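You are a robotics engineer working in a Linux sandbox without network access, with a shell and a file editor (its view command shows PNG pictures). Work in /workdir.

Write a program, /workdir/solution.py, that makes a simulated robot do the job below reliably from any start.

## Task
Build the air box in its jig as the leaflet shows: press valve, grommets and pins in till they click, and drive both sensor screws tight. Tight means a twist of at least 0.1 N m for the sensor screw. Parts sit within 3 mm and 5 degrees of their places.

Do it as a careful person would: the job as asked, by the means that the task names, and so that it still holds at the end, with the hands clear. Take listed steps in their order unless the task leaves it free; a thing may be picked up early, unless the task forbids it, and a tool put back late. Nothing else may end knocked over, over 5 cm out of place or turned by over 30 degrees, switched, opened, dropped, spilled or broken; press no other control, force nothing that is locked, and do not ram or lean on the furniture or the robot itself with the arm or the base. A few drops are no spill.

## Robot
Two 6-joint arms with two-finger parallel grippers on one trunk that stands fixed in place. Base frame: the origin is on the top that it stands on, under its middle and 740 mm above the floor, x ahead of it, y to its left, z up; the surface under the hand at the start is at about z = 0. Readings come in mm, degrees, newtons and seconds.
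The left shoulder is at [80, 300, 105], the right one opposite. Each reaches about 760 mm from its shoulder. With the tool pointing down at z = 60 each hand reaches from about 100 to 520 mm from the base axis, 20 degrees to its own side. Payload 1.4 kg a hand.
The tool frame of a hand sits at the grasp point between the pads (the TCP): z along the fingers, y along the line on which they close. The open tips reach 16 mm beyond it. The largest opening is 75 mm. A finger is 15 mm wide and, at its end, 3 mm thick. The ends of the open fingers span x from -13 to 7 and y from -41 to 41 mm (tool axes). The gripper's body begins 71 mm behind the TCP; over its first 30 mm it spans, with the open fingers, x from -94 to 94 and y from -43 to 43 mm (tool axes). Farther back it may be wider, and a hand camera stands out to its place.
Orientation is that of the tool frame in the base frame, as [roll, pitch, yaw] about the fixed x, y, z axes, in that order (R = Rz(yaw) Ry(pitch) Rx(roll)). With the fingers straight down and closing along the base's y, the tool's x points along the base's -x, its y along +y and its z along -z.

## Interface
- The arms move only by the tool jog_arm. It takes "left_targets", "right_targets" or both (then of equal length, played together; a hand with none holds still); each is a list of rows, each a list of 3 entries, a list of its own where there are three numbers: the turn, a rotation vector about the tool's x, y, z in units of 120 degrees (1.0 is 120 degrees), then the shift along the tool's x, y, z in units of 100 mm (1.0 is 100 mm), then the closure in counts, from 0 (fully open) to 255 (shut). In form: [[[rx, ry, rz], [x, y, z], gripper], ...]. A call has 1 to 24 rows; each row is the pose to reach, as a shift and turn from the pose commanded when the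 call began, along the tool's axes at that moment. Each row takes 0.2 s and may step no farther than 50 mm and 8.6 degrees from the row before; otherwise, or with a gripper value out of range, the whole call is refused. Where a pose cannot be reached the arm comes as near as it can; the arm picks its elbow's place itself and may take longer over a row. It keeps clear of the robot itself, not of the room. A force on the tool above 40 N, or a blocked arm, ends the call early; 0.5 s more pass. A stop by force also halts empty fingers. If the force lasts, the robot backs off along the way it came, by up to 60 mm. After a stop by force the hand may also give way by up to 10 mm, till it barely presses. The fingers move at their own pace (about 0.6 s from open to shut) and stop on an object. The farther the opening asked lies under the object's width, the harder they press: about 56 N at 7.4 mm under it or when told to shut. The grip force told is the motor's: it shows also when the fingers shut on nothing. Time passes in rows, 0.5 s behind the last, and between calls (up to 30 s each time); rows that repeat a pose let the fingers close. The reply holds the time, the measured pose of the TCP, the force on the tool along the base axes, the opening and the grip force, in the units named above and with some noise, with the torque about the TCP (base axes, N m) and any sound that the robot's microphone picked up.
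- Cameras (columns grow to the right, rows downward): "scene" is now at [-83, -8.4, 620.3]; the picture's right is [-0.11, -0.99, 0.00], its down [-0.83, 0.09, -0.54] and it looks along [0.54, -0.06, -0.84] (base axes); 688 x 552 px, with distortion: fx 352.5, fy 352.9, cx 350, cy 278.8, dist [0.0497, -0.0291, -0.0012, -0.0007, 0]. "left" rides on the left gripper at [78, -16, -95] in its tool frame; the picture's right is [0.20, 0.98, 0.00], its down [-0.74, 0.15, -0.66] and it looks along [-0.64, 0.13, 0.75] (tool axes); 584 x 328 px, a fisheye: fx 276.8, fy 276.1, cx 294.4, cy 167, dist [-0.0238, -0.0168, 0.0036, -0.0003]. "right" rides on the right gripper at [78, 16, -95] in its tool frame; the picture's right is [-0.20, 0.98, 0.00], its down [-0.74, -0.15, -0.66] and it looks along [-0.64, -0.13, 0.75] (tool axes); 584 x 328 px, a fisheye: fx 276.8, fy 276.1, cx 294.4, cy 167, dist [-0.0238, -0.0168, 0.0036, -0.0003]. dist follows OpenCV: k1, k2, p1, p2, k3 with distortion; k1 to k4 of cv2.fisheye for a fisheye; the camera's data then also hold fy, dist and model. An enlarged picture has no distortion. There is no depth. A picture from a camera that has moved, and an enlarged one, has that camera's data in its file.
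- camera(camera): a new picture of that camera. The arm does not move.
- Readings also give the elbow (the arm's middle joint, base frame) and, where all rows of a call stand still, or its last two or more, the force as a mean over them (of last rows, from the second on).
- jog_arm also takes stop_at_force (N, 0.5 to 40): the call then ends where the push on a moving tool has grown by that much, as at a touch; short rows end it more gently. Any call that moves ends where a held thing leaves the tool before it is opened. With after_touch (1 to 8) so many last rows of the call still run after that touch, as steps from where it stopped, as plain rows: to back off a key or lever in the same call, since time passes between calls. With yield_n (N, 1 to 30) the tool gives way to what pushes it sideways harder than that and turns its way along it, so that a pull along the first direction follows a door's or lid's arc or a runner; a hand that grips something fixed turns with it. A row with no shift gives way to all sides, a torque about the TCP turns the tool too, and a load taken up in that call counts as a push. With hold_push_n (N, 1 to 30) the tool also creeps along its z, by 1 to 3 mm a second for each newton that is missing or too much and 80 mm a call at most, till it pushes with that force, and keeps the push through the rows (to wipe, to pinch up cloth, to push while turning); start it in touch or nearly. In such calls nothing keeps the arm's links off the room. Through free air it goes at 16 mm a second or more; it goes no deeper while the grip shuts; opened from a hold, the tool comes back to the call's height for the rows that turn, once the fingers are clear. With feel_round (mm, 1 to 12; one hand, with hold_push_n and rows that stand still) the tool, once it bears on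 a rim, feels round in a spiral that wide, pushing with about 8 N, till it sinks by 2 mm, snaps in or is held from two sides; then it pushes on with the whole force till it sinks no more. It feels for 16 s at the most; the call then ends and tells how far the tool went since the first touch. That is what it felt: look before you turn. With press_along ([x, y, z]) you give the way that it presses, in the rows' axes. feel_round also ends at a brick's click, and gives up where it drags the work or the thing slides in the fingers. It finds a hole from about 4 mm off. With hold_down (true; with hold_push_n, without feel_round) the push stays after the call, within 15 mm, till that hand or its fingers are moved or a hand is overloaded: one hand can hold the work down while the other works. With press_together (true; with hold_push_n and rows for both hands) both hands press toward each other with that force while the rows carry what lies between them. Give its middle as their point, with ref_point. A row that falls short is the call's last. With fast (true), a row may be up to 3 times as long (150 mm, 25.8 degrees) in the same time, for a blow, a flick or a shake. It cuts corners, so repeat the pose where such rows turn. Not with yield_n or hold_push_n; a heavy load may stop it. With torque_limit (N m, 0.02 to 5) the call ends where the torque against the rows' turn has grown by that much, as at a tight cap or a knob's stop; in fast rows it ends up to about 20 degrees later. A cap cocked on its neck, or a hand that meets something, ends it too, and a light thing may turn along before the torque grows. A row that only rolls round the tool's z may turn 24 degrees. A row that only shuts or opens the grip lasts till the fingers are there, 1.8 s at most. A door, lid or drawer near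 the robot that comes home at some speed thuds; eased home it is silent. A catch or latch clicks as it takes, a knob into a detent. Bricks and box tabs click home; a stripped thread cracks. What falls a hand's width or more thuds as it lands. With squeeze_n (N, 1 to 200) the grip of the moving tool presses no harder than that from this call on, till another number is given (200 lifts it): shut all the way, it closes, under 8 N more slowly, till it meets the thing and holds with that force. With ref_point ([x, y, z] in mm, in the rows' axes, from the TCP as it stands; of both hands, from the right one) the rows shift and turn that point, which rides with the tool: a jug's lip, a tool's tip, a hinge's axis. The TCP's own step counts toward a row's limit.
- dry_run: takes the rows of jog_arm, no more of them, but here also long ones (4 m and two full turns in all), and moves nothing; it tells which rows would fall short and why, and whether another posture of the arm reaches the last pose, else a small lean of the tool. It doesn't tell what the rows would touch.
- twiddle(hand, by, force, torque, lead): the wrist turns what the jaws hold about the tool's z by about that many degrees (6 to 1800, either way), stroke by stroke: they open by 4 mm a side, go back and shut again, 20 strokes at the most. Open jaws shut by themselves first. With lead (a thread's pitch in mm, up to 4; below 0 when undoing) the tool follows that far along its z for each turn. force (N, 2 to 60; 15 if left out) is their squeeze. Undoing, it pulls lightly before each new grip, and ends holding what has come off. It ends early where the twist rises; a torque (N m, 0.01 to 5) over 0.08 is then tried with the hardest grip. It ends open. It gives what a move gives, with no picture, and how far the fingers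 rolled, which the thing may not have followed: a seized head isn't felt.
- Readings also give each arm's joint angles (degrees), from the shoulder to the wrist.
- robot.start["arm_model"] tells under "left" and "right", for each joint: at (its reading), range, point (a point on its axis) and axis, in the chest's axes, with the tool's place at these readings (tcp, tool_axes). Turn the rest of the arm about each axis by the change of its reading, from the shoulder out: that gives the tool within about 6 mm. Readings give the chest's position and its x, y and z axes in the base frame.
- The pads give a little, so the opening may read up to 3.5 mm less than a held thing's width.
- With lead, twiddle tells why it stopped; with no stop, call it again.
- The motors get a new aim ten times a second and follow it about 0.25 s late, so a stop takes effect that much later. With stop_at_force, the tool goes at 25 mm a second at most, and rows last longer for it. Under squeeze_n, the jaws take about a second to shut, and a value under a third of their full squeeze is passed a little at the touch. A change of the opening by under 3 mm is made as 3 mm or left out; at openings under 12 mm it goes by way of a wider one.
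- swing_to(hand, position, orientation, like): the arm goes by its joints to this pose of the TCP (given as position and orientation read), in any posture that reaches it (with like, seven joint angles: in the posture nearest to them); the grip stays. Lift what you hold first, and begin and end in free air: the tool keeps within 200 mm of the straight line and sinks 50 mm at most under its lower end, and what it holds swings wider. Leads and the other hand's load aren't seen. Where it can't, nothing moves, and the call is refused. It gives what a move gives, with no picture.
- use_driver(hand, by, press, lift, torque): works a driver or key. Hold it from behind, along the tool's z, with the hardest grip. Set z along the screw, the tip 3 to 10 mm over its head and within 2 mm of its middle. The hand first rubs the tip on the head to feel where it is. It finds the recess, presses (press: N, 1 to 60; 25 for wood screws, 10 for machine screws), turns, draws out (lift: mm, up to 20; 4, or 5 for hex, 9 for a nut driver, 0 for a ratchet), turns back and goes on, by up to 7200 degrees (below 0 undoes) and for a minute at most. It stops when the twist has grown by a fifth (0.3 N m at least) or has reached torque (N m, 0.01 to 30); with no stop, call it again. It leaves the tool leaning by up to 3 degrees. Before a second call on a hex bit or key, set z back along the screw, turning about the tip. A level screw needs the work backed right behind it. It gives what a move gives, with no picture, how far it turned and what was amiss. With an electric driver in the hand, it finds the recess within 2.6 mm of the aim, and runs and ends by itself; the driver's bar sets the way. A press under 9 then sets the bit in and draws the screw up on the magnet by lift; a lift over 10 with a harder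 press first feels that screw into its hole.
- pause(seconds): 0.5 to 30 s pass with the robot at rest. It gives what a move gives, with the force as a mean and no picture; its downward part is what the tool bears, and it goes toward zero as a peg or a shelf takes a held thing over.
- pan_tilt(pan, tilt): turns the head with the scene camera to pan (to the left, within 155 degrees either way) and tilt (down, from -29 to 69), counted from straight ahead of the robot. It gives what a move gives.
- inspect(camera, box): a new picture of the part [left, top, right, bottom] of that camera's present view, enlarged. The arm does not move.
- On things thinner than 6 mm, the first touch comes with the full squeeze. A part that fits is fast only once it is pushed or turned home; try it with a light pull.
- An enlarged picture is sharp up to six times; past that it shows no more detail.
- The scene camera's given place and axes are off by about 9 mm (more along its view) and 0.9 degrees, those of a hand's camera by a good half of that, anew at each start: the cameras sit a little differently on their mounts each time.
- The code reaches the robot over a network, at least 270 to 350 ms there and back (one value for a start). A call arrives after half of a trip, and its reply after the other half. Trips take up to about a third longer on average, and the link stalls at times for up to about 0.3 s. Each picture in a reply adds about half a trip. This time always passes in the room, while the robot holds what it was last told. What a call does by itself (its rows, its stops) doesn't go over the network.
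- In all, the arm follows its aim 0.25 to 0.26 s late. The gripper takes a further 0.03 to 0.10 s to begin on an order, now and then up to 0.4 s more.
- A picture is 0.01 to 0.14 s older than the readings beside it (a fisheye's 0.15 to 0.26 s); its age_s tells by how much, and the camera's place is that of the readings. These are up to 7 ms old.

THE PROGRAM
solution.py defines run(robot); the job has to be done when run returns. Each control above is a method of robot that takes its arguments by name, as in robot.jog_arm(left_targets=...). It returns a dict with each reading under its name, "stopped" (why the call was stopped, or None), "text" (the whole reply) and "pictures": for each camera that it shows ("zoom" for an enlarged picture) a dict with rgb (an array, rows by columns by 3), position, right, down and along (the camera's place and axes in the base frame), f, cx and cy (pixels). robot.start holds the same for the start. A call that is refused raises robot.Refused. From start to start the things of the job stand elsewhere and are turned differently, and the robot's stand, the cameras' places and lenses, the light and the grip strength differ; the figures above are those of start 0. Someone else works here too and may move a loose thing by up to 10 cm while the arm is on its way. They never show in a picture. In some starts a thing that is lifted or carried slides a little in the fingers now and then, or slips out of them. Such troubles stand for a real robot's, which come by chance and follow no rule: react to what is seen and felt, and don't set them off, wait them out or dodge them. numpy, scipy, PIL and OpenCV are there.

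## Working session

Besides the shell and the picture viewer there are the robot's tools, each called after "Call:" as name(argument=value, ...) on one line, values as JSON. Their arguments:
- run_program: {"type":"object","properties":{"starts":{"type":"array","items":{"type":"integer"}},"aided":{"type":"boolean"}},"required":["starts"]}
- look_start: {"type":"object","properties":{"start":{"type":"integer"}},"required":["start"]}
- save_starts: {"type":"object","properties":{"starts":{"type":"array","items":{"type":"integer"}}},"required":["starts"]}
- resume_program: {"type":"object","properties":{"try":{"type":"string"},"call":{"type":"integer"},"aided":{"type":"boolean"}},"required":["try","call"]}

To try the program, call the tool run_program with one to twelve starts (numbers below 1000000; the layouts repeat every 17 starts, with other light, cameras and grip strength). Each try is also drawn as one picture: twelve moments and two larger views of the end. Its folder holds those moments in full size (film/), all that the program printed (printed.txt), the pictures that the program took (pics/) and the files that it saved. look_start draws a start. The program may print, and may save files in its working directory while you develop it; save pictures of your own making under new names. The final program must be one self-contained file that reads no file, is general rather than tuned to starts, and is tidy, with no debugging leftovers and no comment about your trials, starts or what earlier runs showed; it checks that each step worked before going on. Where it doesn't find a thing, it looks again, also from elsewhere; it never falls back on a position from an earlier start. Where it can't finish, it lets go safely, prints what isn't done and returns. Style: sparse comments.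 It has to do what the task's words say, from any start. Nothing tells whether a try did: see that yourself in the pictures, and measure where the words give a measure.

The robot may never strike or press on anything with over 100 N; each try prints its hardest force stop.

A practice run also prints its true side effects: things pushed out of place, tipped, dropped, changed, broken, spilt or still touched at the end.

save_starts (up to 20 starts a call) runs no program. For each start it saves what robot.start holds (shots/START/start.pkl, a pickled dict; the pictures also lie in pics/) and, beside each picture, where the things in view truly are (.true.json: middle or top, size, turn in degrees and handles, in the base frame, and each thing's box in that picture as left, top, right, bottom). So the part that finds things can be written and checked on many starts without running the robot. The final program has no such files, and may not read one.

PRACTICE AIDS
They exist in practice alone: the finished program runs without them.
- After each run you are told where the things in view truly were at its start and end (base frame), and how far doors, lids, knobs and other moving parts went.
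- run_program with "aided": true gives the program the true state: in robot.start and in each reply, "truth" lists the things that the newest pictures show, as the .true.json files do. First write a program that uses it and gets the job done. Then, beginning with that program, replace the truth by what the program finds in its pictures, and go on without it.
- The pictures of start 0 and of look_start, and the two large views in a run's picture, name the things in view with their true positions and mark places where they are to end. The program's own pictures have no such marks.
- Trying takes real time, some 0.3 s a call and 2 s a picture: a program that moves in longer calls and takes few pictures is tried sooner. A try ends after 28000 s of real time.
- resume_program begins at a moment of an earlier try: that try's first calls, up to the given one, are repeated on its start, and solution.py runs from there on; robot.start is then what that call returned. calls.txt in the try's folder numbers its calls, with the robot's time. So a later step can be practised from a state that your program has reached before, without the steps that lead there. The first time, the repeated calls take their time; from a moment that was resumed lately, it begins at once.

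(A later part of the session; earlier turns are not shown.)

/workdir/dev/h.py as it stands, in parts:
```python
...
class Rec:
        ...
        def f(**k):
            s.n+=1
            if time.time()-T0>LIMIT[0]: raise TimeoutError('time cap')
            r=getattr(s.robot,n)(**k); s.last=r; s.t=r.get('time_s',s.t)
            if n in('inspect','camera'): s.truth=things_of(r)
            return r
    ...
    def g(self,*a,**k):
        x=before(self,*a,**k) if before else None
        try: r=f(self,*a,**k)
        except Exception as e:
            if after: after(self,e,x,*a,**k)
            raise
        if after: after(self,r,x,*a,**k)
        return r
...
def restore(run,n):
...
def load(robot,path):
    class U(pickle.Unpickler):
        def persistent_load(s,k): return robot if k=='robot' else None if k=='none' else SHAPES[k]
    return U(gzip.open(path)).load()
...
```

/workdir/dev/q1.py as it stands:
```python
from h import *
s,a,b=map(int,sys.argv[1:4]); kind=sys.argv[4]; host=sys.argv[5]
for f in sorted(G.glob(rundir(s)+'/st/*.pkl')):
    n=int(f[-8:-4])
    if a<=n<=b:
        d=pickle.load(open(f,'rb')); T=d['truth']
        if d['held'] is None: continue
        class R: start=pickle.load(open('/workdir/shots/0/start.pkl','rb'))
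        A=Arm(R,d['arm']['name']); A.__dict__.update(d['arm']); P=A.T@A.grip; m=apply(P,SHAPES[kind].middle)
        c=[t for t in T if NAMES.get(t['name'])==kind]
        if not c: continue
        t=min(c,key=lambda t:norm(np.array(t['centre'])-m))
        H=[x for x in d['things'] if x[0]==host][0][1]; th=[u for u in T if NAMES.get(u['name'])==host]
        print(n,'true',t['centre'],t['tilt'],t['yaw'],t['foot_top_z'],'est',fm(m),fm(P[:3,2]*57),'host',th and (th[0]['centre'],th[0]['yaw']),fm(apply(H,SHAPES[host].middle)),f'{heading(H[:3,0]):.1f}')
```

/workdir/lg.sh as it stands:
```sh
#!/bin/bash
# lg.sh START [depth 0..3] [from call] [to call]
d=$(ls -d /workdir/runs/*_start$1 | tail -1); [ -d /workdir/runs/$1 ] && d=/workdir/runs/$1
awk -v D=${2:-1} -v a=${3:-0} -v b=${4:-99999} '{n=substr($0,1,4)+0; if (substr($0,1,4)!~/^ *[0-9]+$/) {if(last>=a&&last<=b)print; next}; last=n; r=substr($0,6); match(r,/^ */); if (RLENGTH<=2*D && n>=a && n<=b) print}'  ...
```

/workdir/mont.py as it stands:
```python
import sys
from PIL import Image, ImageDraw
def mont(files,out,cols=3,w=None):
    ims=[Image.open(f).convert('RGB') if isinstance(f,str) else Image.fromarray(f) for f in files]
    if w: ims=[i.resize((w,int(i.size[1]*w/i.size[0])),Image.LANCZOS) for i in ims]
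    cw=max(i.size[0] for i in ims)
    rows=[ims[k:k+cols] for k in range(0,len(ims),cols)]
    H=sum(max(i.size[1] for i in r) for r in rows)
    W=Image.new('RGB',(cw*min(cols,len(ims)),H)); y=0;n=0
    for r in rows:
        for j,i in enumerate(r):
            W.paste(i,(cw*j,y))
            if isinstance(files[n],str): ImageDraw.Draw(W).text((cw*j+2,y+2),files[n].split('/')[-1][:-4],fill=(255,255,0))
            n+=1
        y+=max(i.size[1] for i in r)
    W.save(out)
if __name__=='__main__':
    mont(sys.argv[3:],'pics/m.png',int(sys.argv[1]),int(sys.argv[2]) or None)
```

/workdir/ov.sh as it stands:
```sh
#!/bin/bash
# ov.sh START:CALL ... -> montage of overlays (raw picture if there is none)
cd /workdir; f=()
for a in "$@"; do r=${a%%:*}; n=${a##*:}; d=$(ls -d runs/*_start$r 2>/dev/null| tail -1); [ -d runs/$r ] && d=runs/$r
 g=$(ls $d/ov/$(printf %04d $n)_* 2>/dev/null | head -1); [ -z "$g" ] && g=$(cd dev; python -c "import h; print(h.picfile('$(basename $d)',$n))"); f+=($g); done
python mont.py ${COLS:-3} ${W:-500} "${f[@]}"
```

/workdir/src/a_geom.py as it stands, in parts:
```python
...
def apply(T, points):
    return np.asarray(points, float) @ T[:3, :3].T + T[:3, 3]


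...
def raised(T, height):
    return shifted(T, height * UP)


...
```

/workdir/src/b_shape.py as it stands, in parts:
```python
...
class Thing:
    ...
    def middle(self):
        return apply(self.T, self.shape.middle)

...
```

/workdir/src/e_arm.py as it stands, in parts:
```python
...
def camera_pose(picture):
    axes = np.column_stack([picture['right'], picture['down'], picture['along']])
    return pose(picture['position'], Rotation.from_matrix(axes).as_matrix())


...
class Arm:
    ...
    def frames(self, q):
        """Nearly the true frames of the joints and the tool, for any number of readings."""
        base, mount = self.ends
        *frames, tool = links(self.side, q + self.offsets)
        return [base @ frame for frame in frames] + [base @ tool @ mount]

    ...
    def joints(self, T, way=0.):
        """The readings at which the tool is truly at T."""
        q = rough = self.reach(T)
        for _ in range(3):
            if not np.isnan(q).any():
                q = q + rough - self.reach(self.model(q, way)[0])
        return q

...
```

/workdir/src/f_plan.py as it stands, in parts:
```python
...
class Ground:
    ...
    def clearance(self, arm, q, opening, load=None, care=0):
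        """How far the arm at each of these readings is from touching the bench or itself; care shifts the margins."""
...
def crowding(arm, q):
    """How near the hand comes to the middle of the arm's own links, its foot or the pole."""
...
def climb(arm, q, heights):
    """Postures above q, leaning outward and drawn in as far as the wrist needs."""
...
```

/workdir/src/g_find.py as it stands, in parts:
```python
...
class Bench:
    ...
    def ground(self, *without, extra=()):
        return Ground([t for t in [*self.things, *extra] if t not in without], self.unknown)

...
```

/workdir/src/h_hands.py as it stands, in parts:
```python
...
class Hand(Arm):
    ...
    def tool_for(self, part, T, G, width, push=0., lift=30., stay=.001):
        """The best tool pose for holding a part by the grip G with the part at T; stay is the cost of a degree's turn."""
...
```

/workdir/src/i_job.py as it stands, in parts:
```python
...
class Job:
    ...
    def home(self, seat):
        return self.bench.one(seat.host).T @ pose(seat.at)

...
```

```bash
cd /workdir && ./lg.sh 120 3 334 445 | grep -E "locate|settle" | cut -c1-100 | awk '/settle/{printf " s%s",$3; next}{printf "\n%s",$0}'; echo; (cd dev; python q1.py 120 334 445 grommet housing | cut -c1-160 | awk 'NR%2'); COLS=2 W=584 ./ov.sh 120:370 120:422 119:480 129:330
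```

```text
 334       locate l [0.0 0.0 0.0 0.0 0.0 0.0]
 338       locate l [-0.4 -0.4 -0.3 0.1 0.1 -0.2] sta0.83 hou0.94 cov0.61 s0.55
 345       locate l [-0.4 -0.2 -0.4 -0.0 -0.1 0.6] sta0.82 hou0.93 cov0.66 s0.29
 350       locate l [-0.6 -0.1 -0.1 -0.0 -0.1 0.0] sta0.81 hou0.94 cov0.68 s0.24
 352       locate l [-0.2 0.1 -0.2 0.0 -0.0 0.0] sta0.83 hou0.94 cov0.67
 355       locate l [0.1 0.1 0.2 0.0 -0.1 0.0] sta0.86 hou0.98 cov0.60 s0.76
 362       locate l [-0.8 -0.3 0.1 -0.0 -0.0 0.0] sta0.83 hou0.94 cov0.64 s1.43
 368       locate l [-0.2 0.1 -0.1 0.0 -0.0 -0.0] sta0.85 hou0.92 cov0.67 s0.44
 370       locate l [-0.1 0.1 -0.1 0.0 -0.0 0.0] sta0.86 hou0.93 cov0.67
 373       locate l [-0.1 0.0 0.2 -0.0 0.0 -0.0] sta0.82 hou0.94 cov0.63 s0.32
 375       locate l [-0.1 0.1 -0.1 0.0 -0.0 0.0] sta0.85 hou0.94 cov0.65
 378       locate l [0.0 -0.3 0.0 -0.0 0.0 0.0] sta0.81 hou0.93 cov0.65 s1.99
 385       locate l [1.4 -1.9 -1.2 -0.3 -0.0 -0.1] sta0.87 hou0.97 cov0.57 s0.33
 389       locate l [0.2 1.2 0.5 0.2 -0.0 0.0] sta0.84 hou0.92 cov0.66 s2.15
 395       locate l [-0.3 0.5 0.1 0.0 0.0 0.1] sta0.79 hou0.93 cov0.68 s0.27
 403       locate l [-0.3 0.5 0.2 0.0 0.0 0.1] sta0.87 hou0.94 cov0.70 s3.68
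 410       locate l [0.8 -0.7 -0.2 -0.1 0.0 -0.3] sta0.86 hou0.98 cov0.65 s0.50
 416       locate l [0.9 -3.0 -0.9 -0.1 0.0 0.1] sta0.86 hou0.95 cov0.59 s1.37
 422       locate l [0.1 0.1 -0.2 0.0 0.0 -0.0] sta0.89 hou0.94 cov0.58 s0.34
 428       locate l [0.5 0.1 -0.2 0.1 -0.1 -0.2] sta0.87 hou0.90 cov0.61 s0.29
 434       locate l [-0.8 -0.7 -0.0 -0.1 0.0 0.2] sta0.87 hou0.93 cov0.52 s0.44
 437       locate l [1.3 0.5 -0.1 0.0 0.0 -0.2] sta0.86 hou0.93 cov0.61 s0.31
 439       locate l [0.5 -0.1 0.0 0.0 0.0 -0.0] sta0.89 hou0.94 cov0.63 s0.26
 443       locate l [1.2 0.1 -0.0 0.0 -0.0 -0.3] sta0.87 hou0.93 cov0.67
334 true [371.0, 474.0, 42.0] 66 167.0 [19.0, 64.0] est [371.1 473.9 41.3] [3.3 -51.9 23.2] host ([337.0, -99.0, 47.0], -90.0) [338.2 -99.8 46.6] -89.9
345 true [376.0, -222.0, 80.0] 1 159.0 [69.0, 92.0] est [374.7 -223.8 80.5] [0.2 0.7 57.0] host ([337.0, -100.0, 47.0], -90.0) [337.9 -99.7 46.5] -90.0
352 true [375.0, -222.0, 81.0] 1 159.0 [70.0, 93.0] est [374.5 -224.4 81.5] [-0.1 1.0 57.0] host ([337.0, -100.0, 47.0], -90.0) [337.9 -99.9 46.6] -90.0
362 true [376.0, -225.0, 84.0] 1 161.0 [72.0, 95.0] est [375.7 -225.0 83.5] [0.9 1.2 57.0] host ([337.0, -100.0, 47.0], -90.0) [338.1 -100.4 46.6] -89.9
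370 true [376.0, -224.0, 81.0] 1 160.0 [70.0, 93.0] est [375.5 -225.0 81.8] [0.6 0.4 57.0] host ([337.0, -100.0, 47.0], -90.0) [338.4 -100.2 46.6] -89.9
375 true [376.0, -225.0, 82.0] 1 158.0 [70.0, 94.0] est [375.3 -225.4 82.5] [-0.4 -0.2 57.0] host ([337.0, -100.0, 47.0], -90.0) [338.6 -100.2 46.6] -89.9
385 true [378.0, -224.0, 87.0] 1 158.0 [75.0, 99.0] est [376.5 -225.0 86.2] [-1.5 0.9 57.0] host ([337.0, -100.0, 47.0], -90.0) [339.0 -100.0 46.7] -90.0
395 true [374.0, -221.0, 78.0] 1 158.0 [66.0, 90.0] est [374.0 -221.8 78.0] [0.0 -0.3 57.0] host ([337.0, -100.0, 47.0], -90.0) [338.7 -99.7 46.8] -90.1
410 true [377.0, -225.0, 91.0] 2 158.0 [79.0, 102.0] est [378.1 -227.1 90.2] [-1.4 1.5 57.0] host ([337.0, -100.0, 47.0], -90.0) [339.3 -100.3 46.6] -90.1
422 true [376.0, -219.0, 86.0] 1 157.0 [75.0, 98.0] est [376.6 -225.0 85.2] [-1.1 1.8 57.0] host ([337.0, -100.0, 47.0], -90.0) [339.0 -99.8 46.9] -90.2
434 true [371.0, -219.0, 84.0] 1 157.0 [72.0, 95.0] est [372.6 -224.1 82.1] [-0.8 0.5 57.0] host ([337.0, -100.0, 47.0], -90.0) [338.2 -99.5 47.1] -90.4
439 true [372.0, -218.0, 84.0] 1 159.0 [72.0, 95.0] est [373.3 -223.9 82.5] [0.3 1.0 57.0] host ([337.0, -100.0, 47.0], -90.0) [338.3 -99.5 47.2] -90.5Traceback (most recent call last):
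  File "<string>", line 1, in <module>
    import h; print(h.picfile('033_start119',480))
                    ~~~~~~~~~^^^^^^^^^^^^^^^^^^^^
  File "/workdir/dev/h.py", line 106, in picfile
    return files[calls.index(n)-len(calls)]
                 ~~~~~~~~~~~^^^
ValueError: 480 is not in list
Traceback (most recent call last):
  File "<string>", line 1, in <module>
    import h; print(h.picfile('033_start129',330))
                    ~~~~~~~~~^^^^^^^^^^^^^^^^^^^^
  File "/workdir/dev/h.py", line 106, in picfile
    return files[calls.index(n)-len(calls)]
                 ~~~~~~~~~~~^^^
ValueError: 330 is not in list
```

View /workdir/pics/m.png

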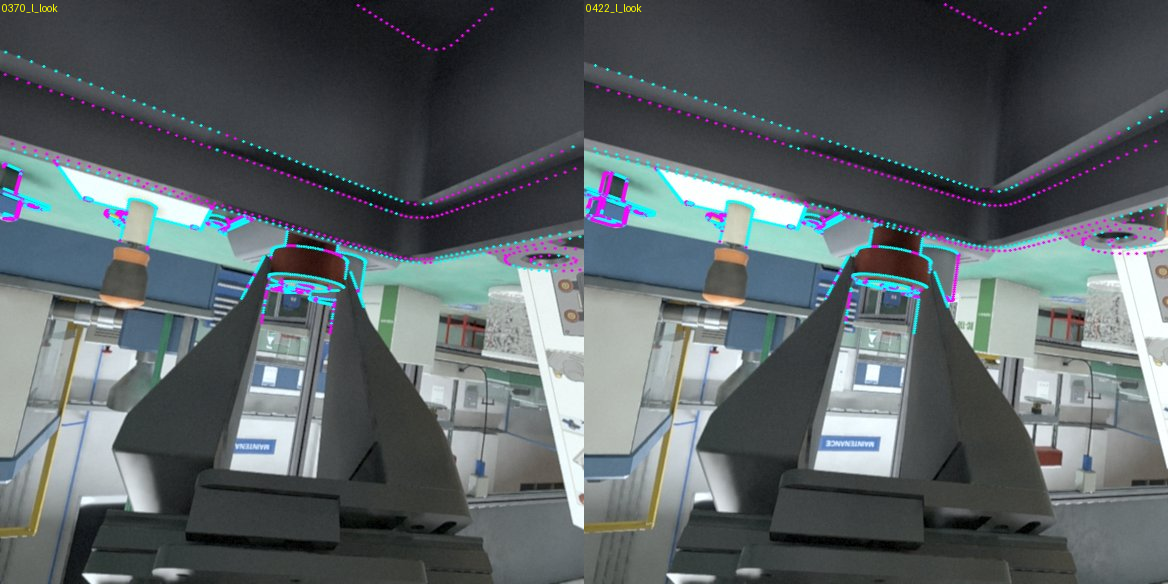

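```bash
cd /workdir && for s in 119 120 123 126 129; do grep -hE "  pick |insert|way_in" runs/033_start$s/log.txt | awk -v s=$s '/pick/{p=$3" "$4" k"$6" tilt "$NF} /way_in/{l=$4} /insert/&&!/persist/{if(p~/gromm|valve|pin/)print s,$1,p,"lean",l}' ; done | column -c 200; ls runs/033_start119/ov | awk -F_ '$1>=455 && $1<=475' | tr '\n' ' '; ls runs/033_start129/ov | awk -F_ '($1>=318 && $1<=335)||($1>=540&&$1<=555)' | tr '\n' ' '; ./lg.sh 129 2 269 320 | cut -c1-150;  ./lg.sh 129 2 467 540 | cut -c1-150
```

```text
0455_r_look.jpg 0460_r_look.jpg 0466_r_look.jpg 0472_r_look.jpg 0320_r_look.jpg 0323_r_look.jpg 0327_r_look.jpg 0331_r_look.jpg 0542_r_look.jpg 0545_r_look.jpg 0548_r_look.jpg 0551_r_look.jpg  269     gauge grommet [0.0 0.1 0.0 -0.4 -0.1 -0.0] sup 0.97 TRUE-est [-0.6 0.8 -0.1] tilt 0/0
 269 STEP 4 fit the grommet robot 538s real 565s cpu 95s mem 332
 273   pick right grommet k 36 at [263.4 -569.8 11.2] tilt 0
 278     see grommet the grommet is not where it was [0.0 0.0 0.0 0.0 0.0 0.0] sup 0.02 
 278   pick -> the grommet is not where it was w 41.00
 278 !! Setback: the grommet is not where it was
 278    at persist fit fetch pick see_part
 278   recover
 302   survey 
 302     found filter [527.4 -57.8 28.6] 
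 302     found cover [507.1 -460.1 38.8] 
 302     found sensor [163.8 -508.1 24.2] 
 302     found grommet [226.7 58.2 11.3] 
 302     found pin [223.7 344.6 8.0] 
 302     found pin [201.0 257.6 8.0] 
 302     found pin [222.3 220.1 8.0] 
 302     found pin [274.2 334.3 8.1] 
 302     found screw [431.7 -287.8 4.5] 
 302     found screw [112.9 -8.4 4.6] 
 302     found grommet [229.6 -534.6 11.2] 
 302   pick right grommet k 30 at [226.7 58.2 11.3] tilt 0
 307     see grommet  [-0.1 0.1 0.1 -0.1 0.2 0.0] sup 0.98 
 307     way_in lean 25 aside 0.00 spare 12.00
 314     shut 28.00
 316     grip [0.3 -0.2 0.1 -0.0 0.2 0.0] sup 0.88 w 28.00 
 316   insert grommet tilt 0
 320     grip [-0.0 0.0 0.0 -0.1 -0.2 0.0] sup 0.89 w 28.00 
 467     gauge grommet [0.0 -0.1 0.0 0.3 0.1 -0.0] sup 0.97 
 467 STEP 5 fit the grommet robot 906s real 992s cpu 141s mem 332
 467   pick right grommet k 63 at [229.6 -534.6 11.2] tilt 179
 471     see grommet  [1.6 -0.0 0.2 -0.2 -0.2 -0.0] sup 0.79 
 471     way_in lean 40 aside 0.00 spare 12.00
 476     shut 27.20
 478     grip [0.4 -0.3 -0.4 0.6 0.6 -0.5] sup 0.84 w 27.20 TRUE-est [-2.5 1.3 0.5] tilt 180/179
 478   set_down [55.8 -112.0 16.3] tilt 102
 483     grip [-0.1 -0.1 0.1 0.3 -0.7 -0.2] sup 0.94 w 27.00 TRUE-est [-1.3 -2.9 -0.9] tilt 102/102
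 490     see grommet False [-9.0 5.5 -2.7 -1.7 -36.5 -4.1] sup 0.93 TRUE-est [-1.0 -2.5 -0.6] tilt 66/65
 490   pick right grommet k 30 at [47.0 -106.5 13.6] tilt 65
 495     see grommet  [0.8 -3.8 -0.2 -0.1 0.3 -0.2] sup 0.84 TRUE-est [-1.8 1.3 -0.4] tilt 66/66
 495     way_in lean 41 aside 0.00 spare 12.00
 496     TEXT ['the right forearm leant on something, up to 5 N'] 
 497     TEXT ['the right forearm leant on something, up to 22 N'] 
 498     TEXT ['the right forearm leant on something, up to 24 N'] 
 499     TEXT ['the right forearm leant on something, up to 29 N'] 
 500     TEXT ['the right forearm leant on something, up to 24 N'] 
 500     shut 0.00
 501     TEXT ['the right forearm leant on something, up to 24 N'] 
 502     TEXT ['the right forearm leant on something, up to 22 N'] 
 502   pick -> the grommet is not where it was w 12.00
 502 !! Setback: the grommet is not where it was
 502    at persist fit fetch pick
 502   recover
 527   survey 
 527   pick right grommet k 25 at [46.7 -109.7 13.3] tilt 66
 532     see grommet  [1.1 -0.9 -0.3 0.1 -0.1 0.4] sup 0.85 TRUE-est [-1.8 1.6 0.0] tilt 66/66
 532     way_in lean 20 aside 0.00 spare 12.00
 536     shut 27.00
 538     grip [0.0 -0.0 0.1 -0.4 -0.6 0.4] sup 0.92 w 27.00 TRUE-est [-0.4 0.5 0.1] tilt 65/65
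 538   insert grommet tilt 0bash: column: command not found
```

```bash
cd /workdir/dev && cat > q2.py <<'E'
from h import *
s,n=map(int,sys.argv[1:3]); h,v=restore(s,n)
print('q',h.q); print([F[:3,3].round().astype(int).tolist() for F in h.frames(h.q)]); print('z',h.T[:3,2],'x',h.T[:3,0])
print([(t.kind,t.middle.round().astype(int).tolist()) for t in h.bench.all(*LARGE,*PLATES)])
print('crowd',crowding(h,h.q[None]),'clear',[h.bench.ground(h.held).clearance(h,h.q[None],h.width,h.load(),c) for c in (0,3)])
E
python q2.py 129 495; python q2.py 128 329; grep -h "leant\|TEXT" ../runs/033*/log.txt | grep -v "heard: snap" | cut -c1-120 | head -20; ls ../runs/033_start129/film | head -20
```

```text
q [ 47.92  11.5  126.75  74.98  31.23  41.65]
[[39, -302, 106], [52, -287, 106], [84, -243, 364], [225, -93, 219], [203, -120, 154], [203, -120, 154], [62, -109, 57]]
z [-0.65  0.04 -0.76] x [-0.76  0.06  0.65]
[('jig', [336, -100, 27]), ('rack', [295, 205, 9]), ('stand', [296, -390, 59]), ('housing', [337, -99, 47]), ('filter', [528, -58, 28]), ('cover', [507, -460, 39])]
crowd [102.76] clear [array([38.47]), array([11.34])]
q [ 87.84  37.73  68.5   72.21 -10.49  89.78]
[[67, -300, 105], [68, -280, 105], [72, -117, 313], [82, 134, 298], [83, 134, 224], [83, 134, 224], [70, 133, 52]]
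z [ 0.19 -0.02 -0.98] x [-0.98  0.01 -0.19]
[('jig', [285, -150, 27]), ('rack', [245, 155, 9]), ('stand', [245, -440, 59]), ('cover', [438, -509, 39]), ('housing', [287, -149, 47]), ('filter', [486, -272, 29])]
crowd [112.04] clear [array([22.83]), array([22.83])]
 496     TEXT ['the right forearm leant on something, up to 5 N'] 
 497     TEXT ['the right forearm leant on something, up to 22 N'] 
 498     TEXT ['the right forearm leant on something, up to 24 N'] 
 499     TEXT ['the right forearm leant on something, up to 29 N'] 
 500     TEXT ['the right forearm leant on something, up to 24 N'] 
 501     TEXT ['the right forearm leant on something, up to 24 N'] 
 502     TEXT ['the right forearm leant on something, up to 22 N'] 
00_0s.png
01_54s.png
02_93s.png
03_172s.png
04_279s.png
05_398s.png
06_613s.png
07_801s.png
08_992s.png
09_1223s.png
10_1435s.png
11_1734s.png
```

View /workdir/runs/033_start129/film.png

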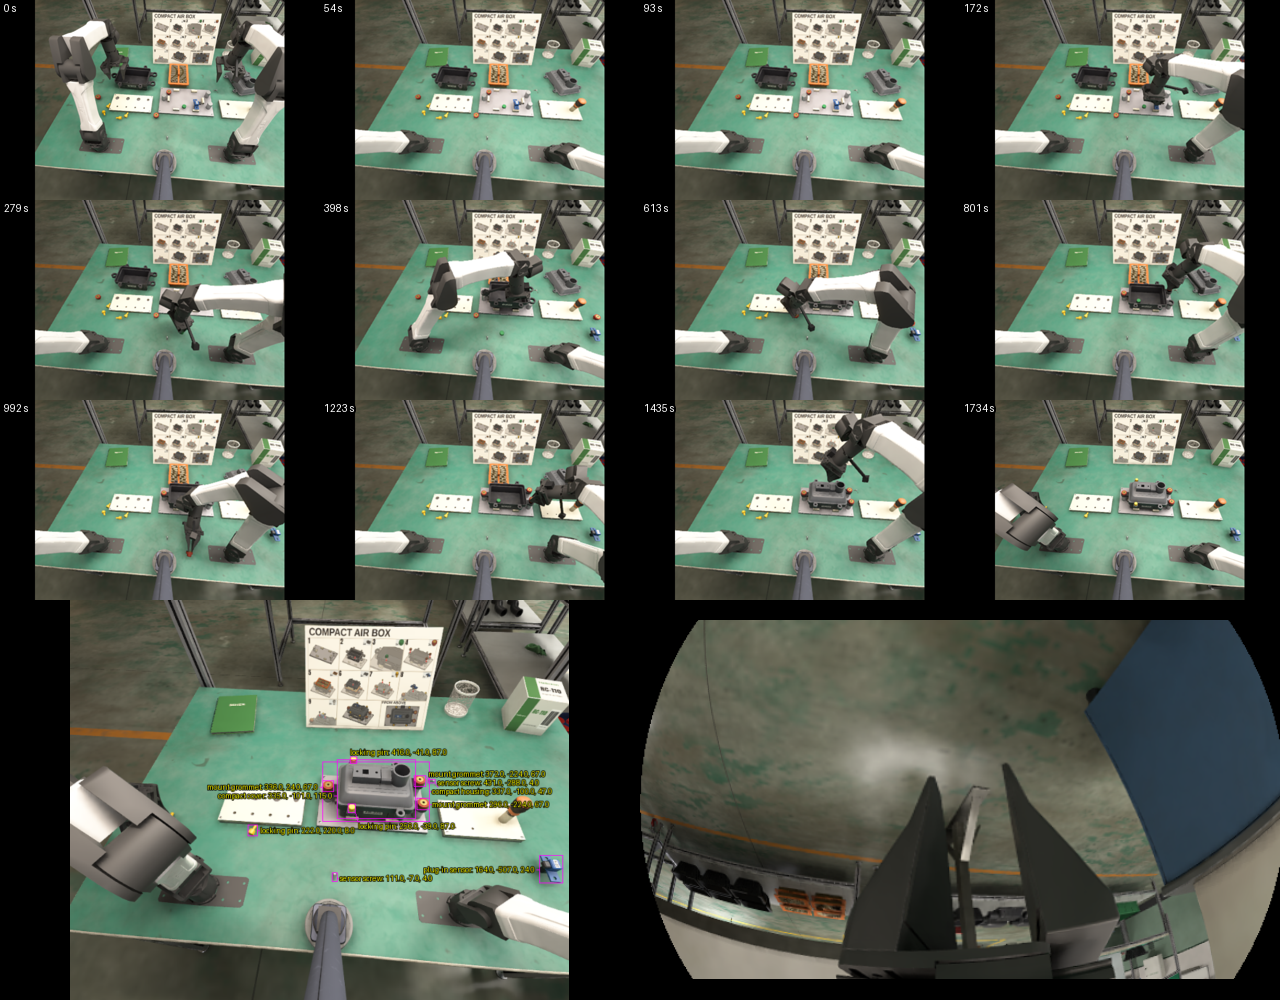

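```bash
cd /workdir/dev && cat > q3.py <<'E'
from h import *
ims=[]
for s in (0,3):
    st=pickle.load(open(f'/workdir/shots/{s}/start.pkl','rb'))
    class R: start=st
    p=st['pictures']['scene']; T=camera_pose(p); K=np.array([[p['f'],0,p['cx']],[0,p.get('fy',p['f']),p['cy']],[0,0,1.]])
    im=cv2.resize((255*(p['rgb']/255)**.6).astype('u1'),None,fx=4,fy=4,interpolation=cv2.INTER_CUBIC)
    pr=lambda P:(4*cv2.projectPoints(apply(inv(T),np.array(P,float)).reshape(-1,1,3),np.zeros(3),np.zeros(3),K,np.array(p['dist']))[0][:,0]).astype(int)
    for n in ('left','right'):
        a=Arm(R,n); F=a.frames(a.q); P=pr([f[:3,3] for f in F])
        cv2.polylines(im,[P],False,(255,0,0),2)
        for x in (-90,-60,-30,30,60):
            cv2.circle(im,tuple(pr([apply(F[3],(x,0,74))])[0].tolist()),5,(0,255,255) if x<0 else (255,255,0),-1)
        c=P[4]; ims.append(cv2.getRectSubPix(im,(600,700),tuple(map(float,c))))
cv2.imwrite('/workdir/pics/m.png',np.vstack([np.hstack(ims[:2]),np.hstack(ims[2:])])[...,::-1])
E
python q3.py; cd ..; python - <<'E'
import cv2,numpy as np
a=[cv2.imread(f'/workdir/runs/033_start129/film/{n}.png') for n in ('04_279s','06_613s','05_398s','10_1435s')]
print(a[0].shape)
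a=[cv2.resize((255*(x[40:400,200:620]/255)**.6).astype('u1'),None,fx=1.5,fy=1.5,interpolation=cv2.INTER_CUBIC) for x in a]
cv2.imwrite('pics/n.png',np.vstack([np.hstack(a[:2]),np.hstack(a[2:])]))
E
```

```text
(400, 640, 3)
```

View /workdir/pics/m.png

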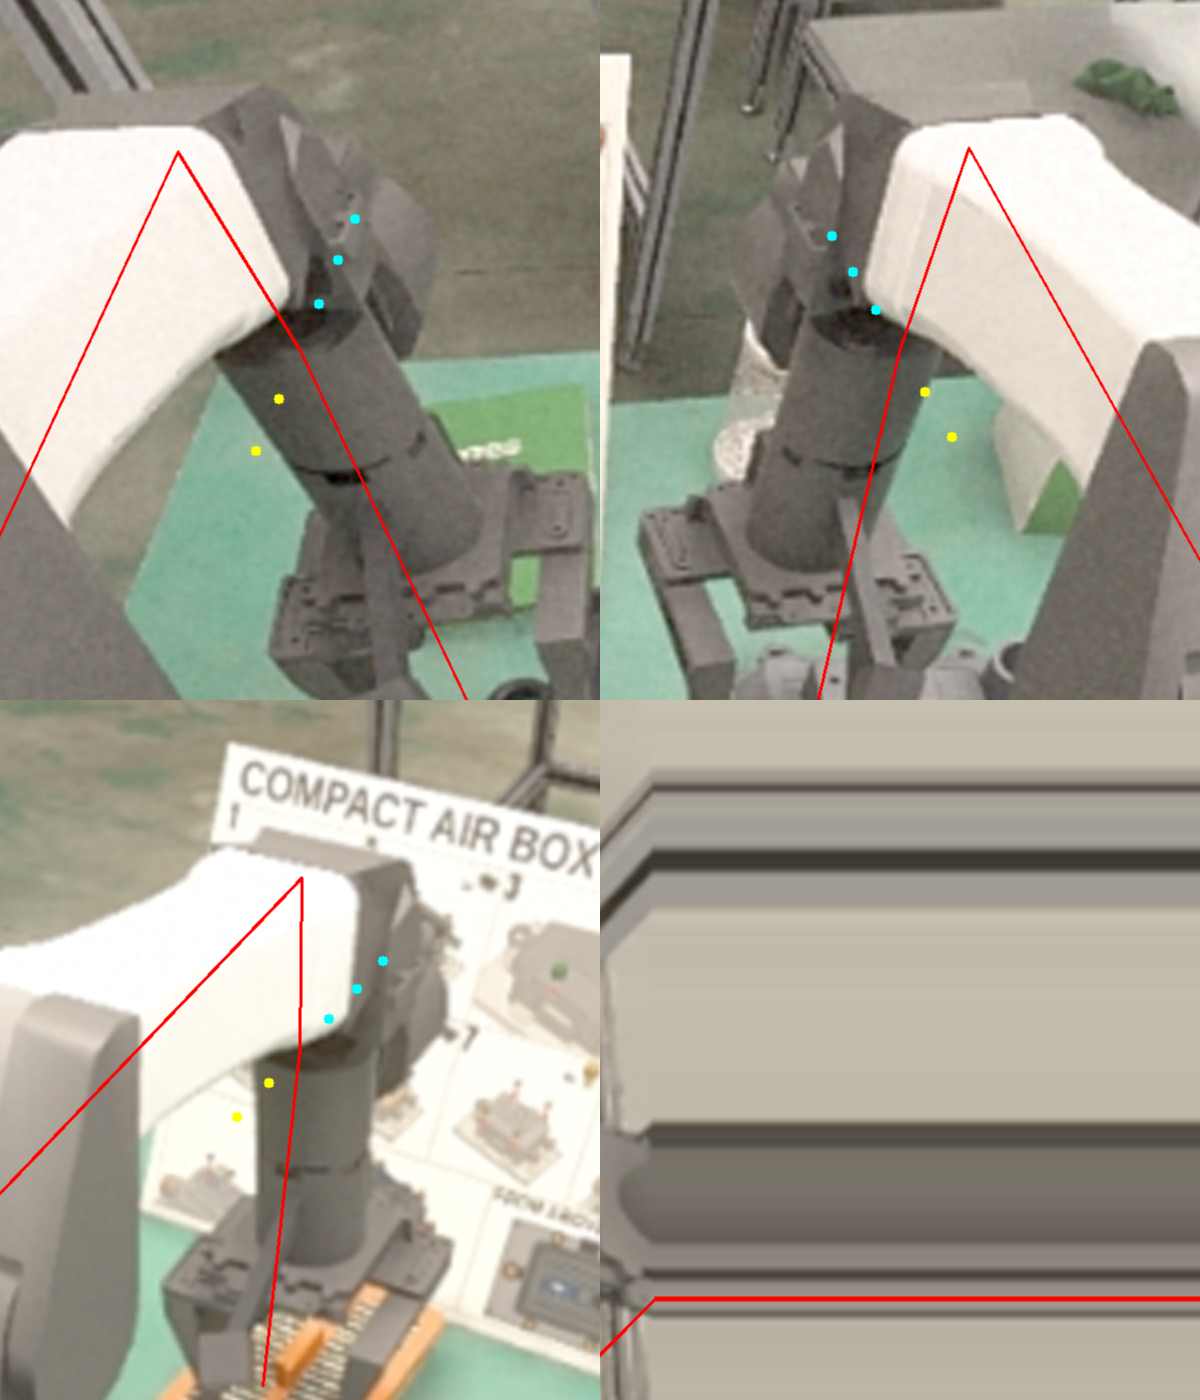

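View /workdir/pics/n.png

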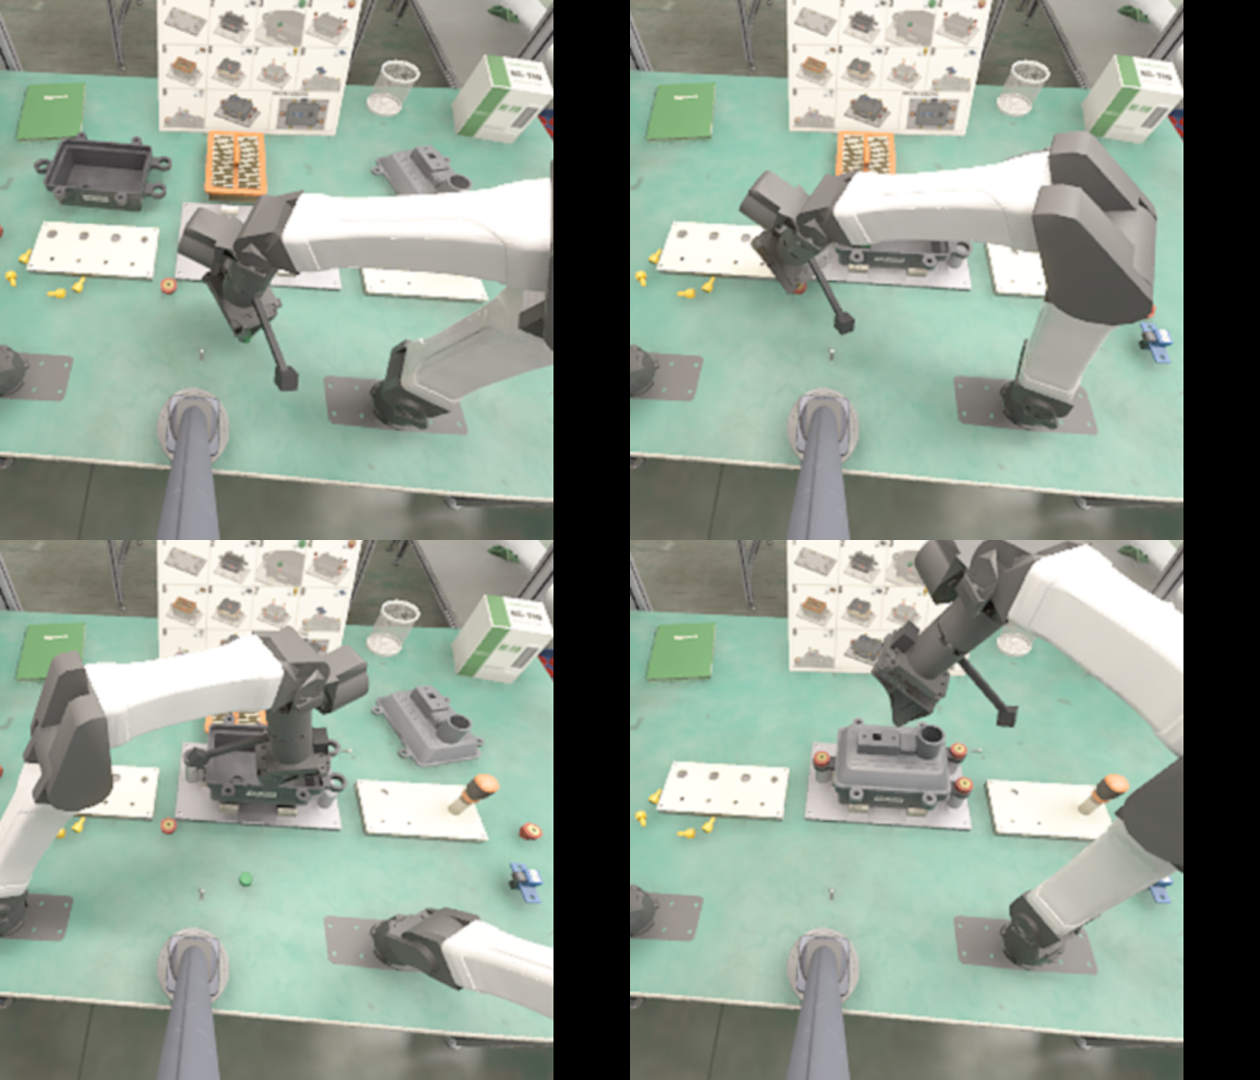

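```bash
cd /workdir && ./lg.sh 119 3 236 275 | grep -v "locate\|settle" | cut -c1-150; ./lg.sh 119 3 419 452 | grep -v "settle" | cut -c1-150;  ./lg.sh 119 3 698 730 | cut -c1-150; cd dev; cat > q4.py <<'E'
from h import *
h,v=restore(128,329); j=h.job; seat=SEATS[2]; p=h.held
tool=h.tool_for(p,j.home(seat),inv(h.grip),h.grip_width,30,23); goal=h.joints(raised(tool,23)); g=h.bench.ground(p)
print(h.q,goal)
up=climb(h,h.q,(15,30,50,75,105,140,180,230)); print(np.array(up))
for c in (0,3): print(g.clearance(h,np.array(up),h.width,h.load(),c), crowding(h,np.array(up)))
path=np.linspace(up[4],goal,20); print(g.clearance(h,path,h.width,h.load(),3),crowding(h,path))
E
python q4.py
```

```text
 238     shut 14.70
 240     grip [-0.6 0.1 -0.7 0.0 -0.3 0.2] sup 0.70 w 14.70 TRUE-est [10.9 -2.5 0.1] tilt 90/90
 240   set_down [148.0 -534.5 8.0] tilt 90
 244     grip [0.2 0.0 -0.1 -0.2 0.9 -1.0] sup 0.67 w 14.70 TRUE-est [9.5 -4.1 -2.8] tilt 90/89
 249     see pin  [4.1 -0.9 0.1 0.3 -0.0 -1.2] sup 0.75 TRUE-est [9.9 -1.1 -0.1] tilt 90/90
 249       plan screw [369.2 -208.6 16.9] 8.0s None
 249 !! Setback: no way to move the screw
 249    at persist fit make_room fetch
 249   recover
 421       locate l [-0.1 1.4 -0.1 0.0 -0.1 0.0] jig0.83 sta0.80 cov0.80 fil0.68 hou0.74
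 421     gauge valve [-0.1 -0.1 -0.1 -0.0 -0.3 -0.0] sup 0.94 TRUE-est [11.5 -2.8 0.2] tilt 0/0
 421 STEP 3 fit the grommet robot 639s real 817s cpu 178s mem 355
 421       plan grommet [74.7 8.4 11.5] 0.2s 7.33 l40
 421       plan grommet [92.6 162.2 11.4] 0.2s 2.65 l10
 421       plan grommet [459.5 -7.6 11.3] 4.6s 13.45 l140 l50
 421   pick left grommet k 37 at [92.6 162.2 11.4] tilt 0
 421   pick -> no clear way w 30.70
 421 !! Setback: no clear way
 421    at persist fit fetch pick travel
 421   recover
 438   survey 
 438     found cover [478.1 -416.8 39.4] TRUE-est [8.9 -5.2 -0.4] tilt 0/0 dyaw -1
 438     found sensor [178.9 -192.1 24.0] TRUE-est [11.1 -0.9 0.0] tilt 0/0 dyaw -1
 438     found grommet [74.7 8.4 11.5] TRUE-est [14.3 -1.4 -0.5] tilt 0/1
 438     found grommet [92.6 162.2 11.4] TRUE-est [16.4 -3.2 -0.4] tilt 0/0
 438     found grommet [459.5 -7.6 11.3] TRUE-est [15.5 -5.4 -0.3] tilt 180/179
 438     found pin [309.7 386.1 8.0] TRUE-est [19.3 -4.1 -0.0] tilt 90/90
 438     found pin [213.4 168.9 8.0] TRUE-est [16.6 -3.9 -0.0] tilt 90/89
 438     found pin [154.2 -540.7 8.1] TRUE-est [7.8 2.7 -0.1] tilt 90/91
 438     found pin [353.7 114.2 8.0] TRUE-est [16.3 -4.2 -0.0] tilt 90/90
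 438     found screw [449.5 -260.9 4.3] TRUE-est [10.5 -4.1 -0.3] tilt 78/77
 438     found filter [514.2 -103.2 29.2] TRUE-est [13.8 -5.8 -0.2] tilt 0/1 dyaw 0
 438     found screw [163.8 -413.7 4.5] TRUE-est [9.2 0.7 -0.5] tilt 78/78
 438       plan grommet [74.7 8.4 11.5] 0.2s 7.49 l40
 438       plan grommet [92.6 162.2 11.4] 0.2s 3.10 r15
 438       plan grommet [459.5 -7.6 11.3] 4.2s 13.47 l140 l50
 438   pick right grommet k 32 at [92.6 162.2 11.4] tilt 0
 443       locate r [-1.2 -0.1 -0.7 -0.0 0.2 0.0] rac0.93
 443     see grommet  [4.3 -0.3 0.3 0.3 0.4 -0.0] sup 0.97 TRUE-est [12.1 -2.9 -0.7] tilt 0/1
 443     way_in lean 15 aside 0.00 spare 12.00
 450     shut 27.80
 452     grip [-1.2 -0.0 -0.7 -0.6 0.2 0.1] sup 0.91 w 27.80 TRUE-est [13.1 -3.6 -0.6] tilt 1/2
 452       locate r [1.3 -0.3 0.1 -0.0 0.0 -0.1] rac0.93
 452   insert grommet tilt 0
 698       locate r [-0.1 -0.5 -0.0 0.1 -0.0 0.1] jig0.70 sta0.87 cov0.78 fil0.84 hou0.80
 698     gauge grommet [0.1 -0.1 0.9 -0.4 0.3 0.0] sup 0.97 TRUE-est [10.0 -3.5 0.2] tilt 0/0
 698 STEP 5 fit the grommet robot 1143s real 1426s cpu 236s mem 355
 698       plan grommet [459.5 -7.6 11.3] 3.8s 17.46 l135 l50
 702   pick left grommet k 62 at [459.5 -7.6 11.3] tilt 179
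 707       locate l [-2.1 -0.2 -0.2 -0.0 -0.4 -0.5] jig0.73 cov0.58 fil0.60 hou0.58
 707     see grommet  [3.6 -2.7 -0.5 -0.2 -0.4 0.0] sup 0.77 TRUE-est [11.9 -2.6 0.3] tilt 180/180
 707   pick -> no room for the hand at the grommet w 40.60
 707 !! Setback: no room for the hand at the grommet
 707    at persist fit fetch pick tool_for
 707   recover
 722   survey 
 722     found cover [478.5 -417.0 39.2] TRUE-est [8.5 -5.0 -0.2] tilt 0/0 dyaw -0
 722     found sensor [178.9 -192.1 24.0] TRUE-est [11.1 -0.9 0.0] tilt 0/0 dyaw -1
 722     found grommet [460.0 -7.6 10.7] TRUE-est [15.0 -5.4 0.3] tilt 180/179
 722     found pin [309.7 386.1 8.0] TRUE-est [19.3 -4.1 -0.0] tilt 90/90
 722     found pin [213.4 168.9 8.0] TRUE-est [16.6 -3.9 -0.0] tilt 90/89
 722     found pin [154.2 -540.7 8.1] TRUE-est [7.8 2.7 -0.1] tilt 90/91
 722     found pin [353.7 114.2 8.0] TRUE-est [16.3 -4.2 -0.0] tilt 90/90
 722     found screw [449.5 -260.9 4.3] TRUE-est [10.5 -4.1 -0.3] tilt 78/77
 722     found filter [515.1 -104.9 28.6] TRUE-est [12.9 -4.1 0.4] tilt 0/0 dyaw -0
 722     found screw [163.8 -413.7 4.5] TRUE-est [9.2 0.7 -0.5] tilt 78/78
 722       plan grommet [460.0 -7.6 10.7] 3.9s 19.11 l140 l50
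 722   pick left grommet k 63 at [460.0 -7.6 10.7] tilt 179
 727       locate l [-0.5 2.5 -0.5 -0.3 -0.0 -0.9] jig0.74 cov0.54 fil0.85 hou0.66
 727     see grommet  [3.1 -2.0 -0.2 0.2 -0.3 -0.0] sup 0.88 TRUE-est [11.9 -3.4 0.4] tilt 180/179
 727   pick -> no room for the hand at the grommet w 40.60
 727 !! Setback: no room for the hand at the grommet
 727    at persist fit fetch pick tool_for
 727   recover
[ 87.84  37.73  68.5   72.21 -10.49  89.78] [51.54 17.31 86.75 63.93  1.43 -6.6 ]
[[ 87.84  37.73  68.5   72.21 -10.49  89.78]
 [ 87.82  37.61  65.29  75.53 -10.49  89.76]
 [ 87.79  37.73  61.68  79.02 -10.49  89.73]
 [ 87.76  35.75  60.37  80.31 -10.49  89.72]
 [ 87.71  31.8   61.16  79.47 -10.47  89.72]
 [ 87.65  28.63  59.58  80.21 -10.45  89.72]
 [ 87.58  26.68  55.    82.75 -10.42  89.7 ]
 [ 87.49  20.86  56.16  79.41 -10.37  89.74]
 [ 87.38  17.76  51.26  79.41 -10.3   89.76]]
[22.83 37.83 52.83 59.5  54.55 49.82 45.31 37.08 30.03] [112.04 112.04 112.04 109.5  104.55  99.82  95.31  87.08  80.03]
[22.83 37.83 52.83 59.5  54.55 49.82 45.31 37.08 30.03] [112.04 112.04 112.04 109.5  104.55  99.82  95.31  87.08  80.03]
[54.55 47.01 34.97 19.17  6.36  0.32  4.51 16.9  31.02 30.42 35.49 45.4  58.81 69.27 67.35 18.19 16.97 15.71 10.89 -1.49] [104.55  97.01  84.97  69.17  56.36  50.32  54.51  66.9   81.02  80.42  85.49  95.4  108.81 124.56 128.06 128.13 128.16 128.16 128.12 128.05]
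```

```bash
cd /workdir && head -20 runs/033_start119/calls.txt | tr '\n' ';'; ls runs/033_start119/pics | head -12 | tr '\n' ' '; ./lg.sh 119 3 0 125 | grep -v found | cut -c1-150 | head -40; f=$(ls runs/033_start119/pics/*_zoom.png | head -1); cp $f pics/m.png; cat dev/fake.py
```

```text
1 1.0 s swing_to;2 1.4 s dry_run;3 4.8 s jog_arm;4 10.5 s jog_arm;5 11.6 s swing_to;6 12.1 s dry_run;7 15.5 s jog_arm;8 21.2 s jog_arm;9 21.5 s inspect;10 24.1 s inspect;11 24.8 s inspect;12 27.6 s inspect;13 30.3 s inspect;14 31.0 s inspect;15 33.7 s inspect;16 36.1 s inspect;17 38.8 s inspect;18 39.6 s inspect;19 40.1 s inspect;20 40.5 s inspect;000_left.json 000_left.png 000_right.json 000_right.png 000_scene.json 000_scene.png 011_zoom.json 011_zoom.png 012_zoom.json 012_zoom.png 013_zoom.json 013_zoom.png    0 STEP 0 find the parts robot 0s real 0s cpu 1s mem 110
   0   recover
  13   survey the jig is not in view MISSING jig MISSING rack MISSING stand MISSING housing MISSING filter MISSING cover MISSING sensor MISSING gromme
  13 !! Setback: the jig is not in view
  13    at persist take_stock survey find_plates
  13   recover
  61   survey  MISSING housing MISSING filter MISSING screw
  61   recover
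  99   survey  MISSING screw
  99   calibrate right
 103       eye 0.95 [-1.9 1.5 7.1 0.2 0.1 -0.2]
 103       locate r [-10.8 0.0 5.6 -2.3 -0.3 3.1] sta0.95 cov0.65
 106       eye 1.00 [-2.3 1.1 6.7 0.1 0.3 -0.2]
 106       locate r [-9.6 7.9 -4.0 0.9 -0.5 -0.5] jig0.89 rac0.90
 111       eye 0.98 [-2.4 1.0 6.5 0.0 0.4 -0.3]
 111       locate r [-0.5 1.2 -2.3 -0.8 0.4 -0.6] jig0.75 sta0.61 cov0.79
 115       eye 0.87 [-2.5 1.0 6.5 0.0 0.4 -0.3]
 115       locate r [0.2 0.3 -0.0 -0.0 -0.0 0.0] jig0.82 rac0.75 cov0.64 fil0.77 hou0.65
 118       locate r [0.2 -1.2 0.4 0.2 -0.0 -0.1] jig1.00 cov0.68 fil0.90
 119     see screw  [1.8 -1.0 -0.1 -0.9 0.4 -6.6] sup 0.74 TRUE-est [10.5 -4.1 -0.3] tilt 78/77
 119 STEP 1 fit the housing robot 180s real 305s cpu 73s mem 355
 119   sweep right 377 ['screw']
 122       locate r [-0.2 -0.9 -0.4 0.0 -0.2 -0.1] jig0.78 rac0.88 fil0.75 hou0.57
"""offline stand-in for the robot's scene camera, from saved tiles"""
from lay import *
class Fake:
    def __init__(s,n):
        d=pickle.load(open(f'/workdir/mos/{n}.pkl','rb')); s.start=d['start']; s.n=n; s.calls=0
        s.truth=[]
        for t in d['truth']:
            if t not in s.truth: s.truth.append(t)
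        s.tiles=[(np.array(b,float),dict(p,rgb=cv2.imdecode(p['rgb'],1))) for b,p in d['tiles']]
        s.lens=s.start['pictures']['scene']
    def inspect(s,camera,box):
        s.calls+=1
        b=np.array(box,float); L=s.lens; wide=s.tiles[0][1]
        if b[2]-b[0]>600: return {'pictures':{'zoom':wide}}
        px=np.array([[b[0],b[1]],[b[2],b[3]]]); n=(px-(L['cx'],L['cy']))/L['f']
        f=688/(n[1,0]-n[0,0]); size=(688,int(f*(n[1,1]-n[0,1]))); c=-n[0]*f
        out=None
        for _,t in s.tiles:
            k=f/t['f']; src=t['rgb']
            if k<.7: src=cv2.GaussianBlur(src,(0,0),.35/k)
            M=np.array([[k,0,c[0]-.5-k*(t['cx']-.5)],[0,k,c[1]-.5-k*(t['cy']-.5)]])
            im=cv2.warpAffine(src,M,size,flags=cv2.INTER_LINEAR,borderMode=cv2.BORDER_REPLICATE)
            m=cv2.warpAffine(np.ones(src.shape[:2],'u1'),M,size,flags=cv2.INTER_NEAREST)>0
            out=im if out is None else np.where(m[...,None],im,out)
        return {'pictures':{'zoom':dict(wide,rgb=out,f=f,cx=c[0],cy=c[1])}}
```

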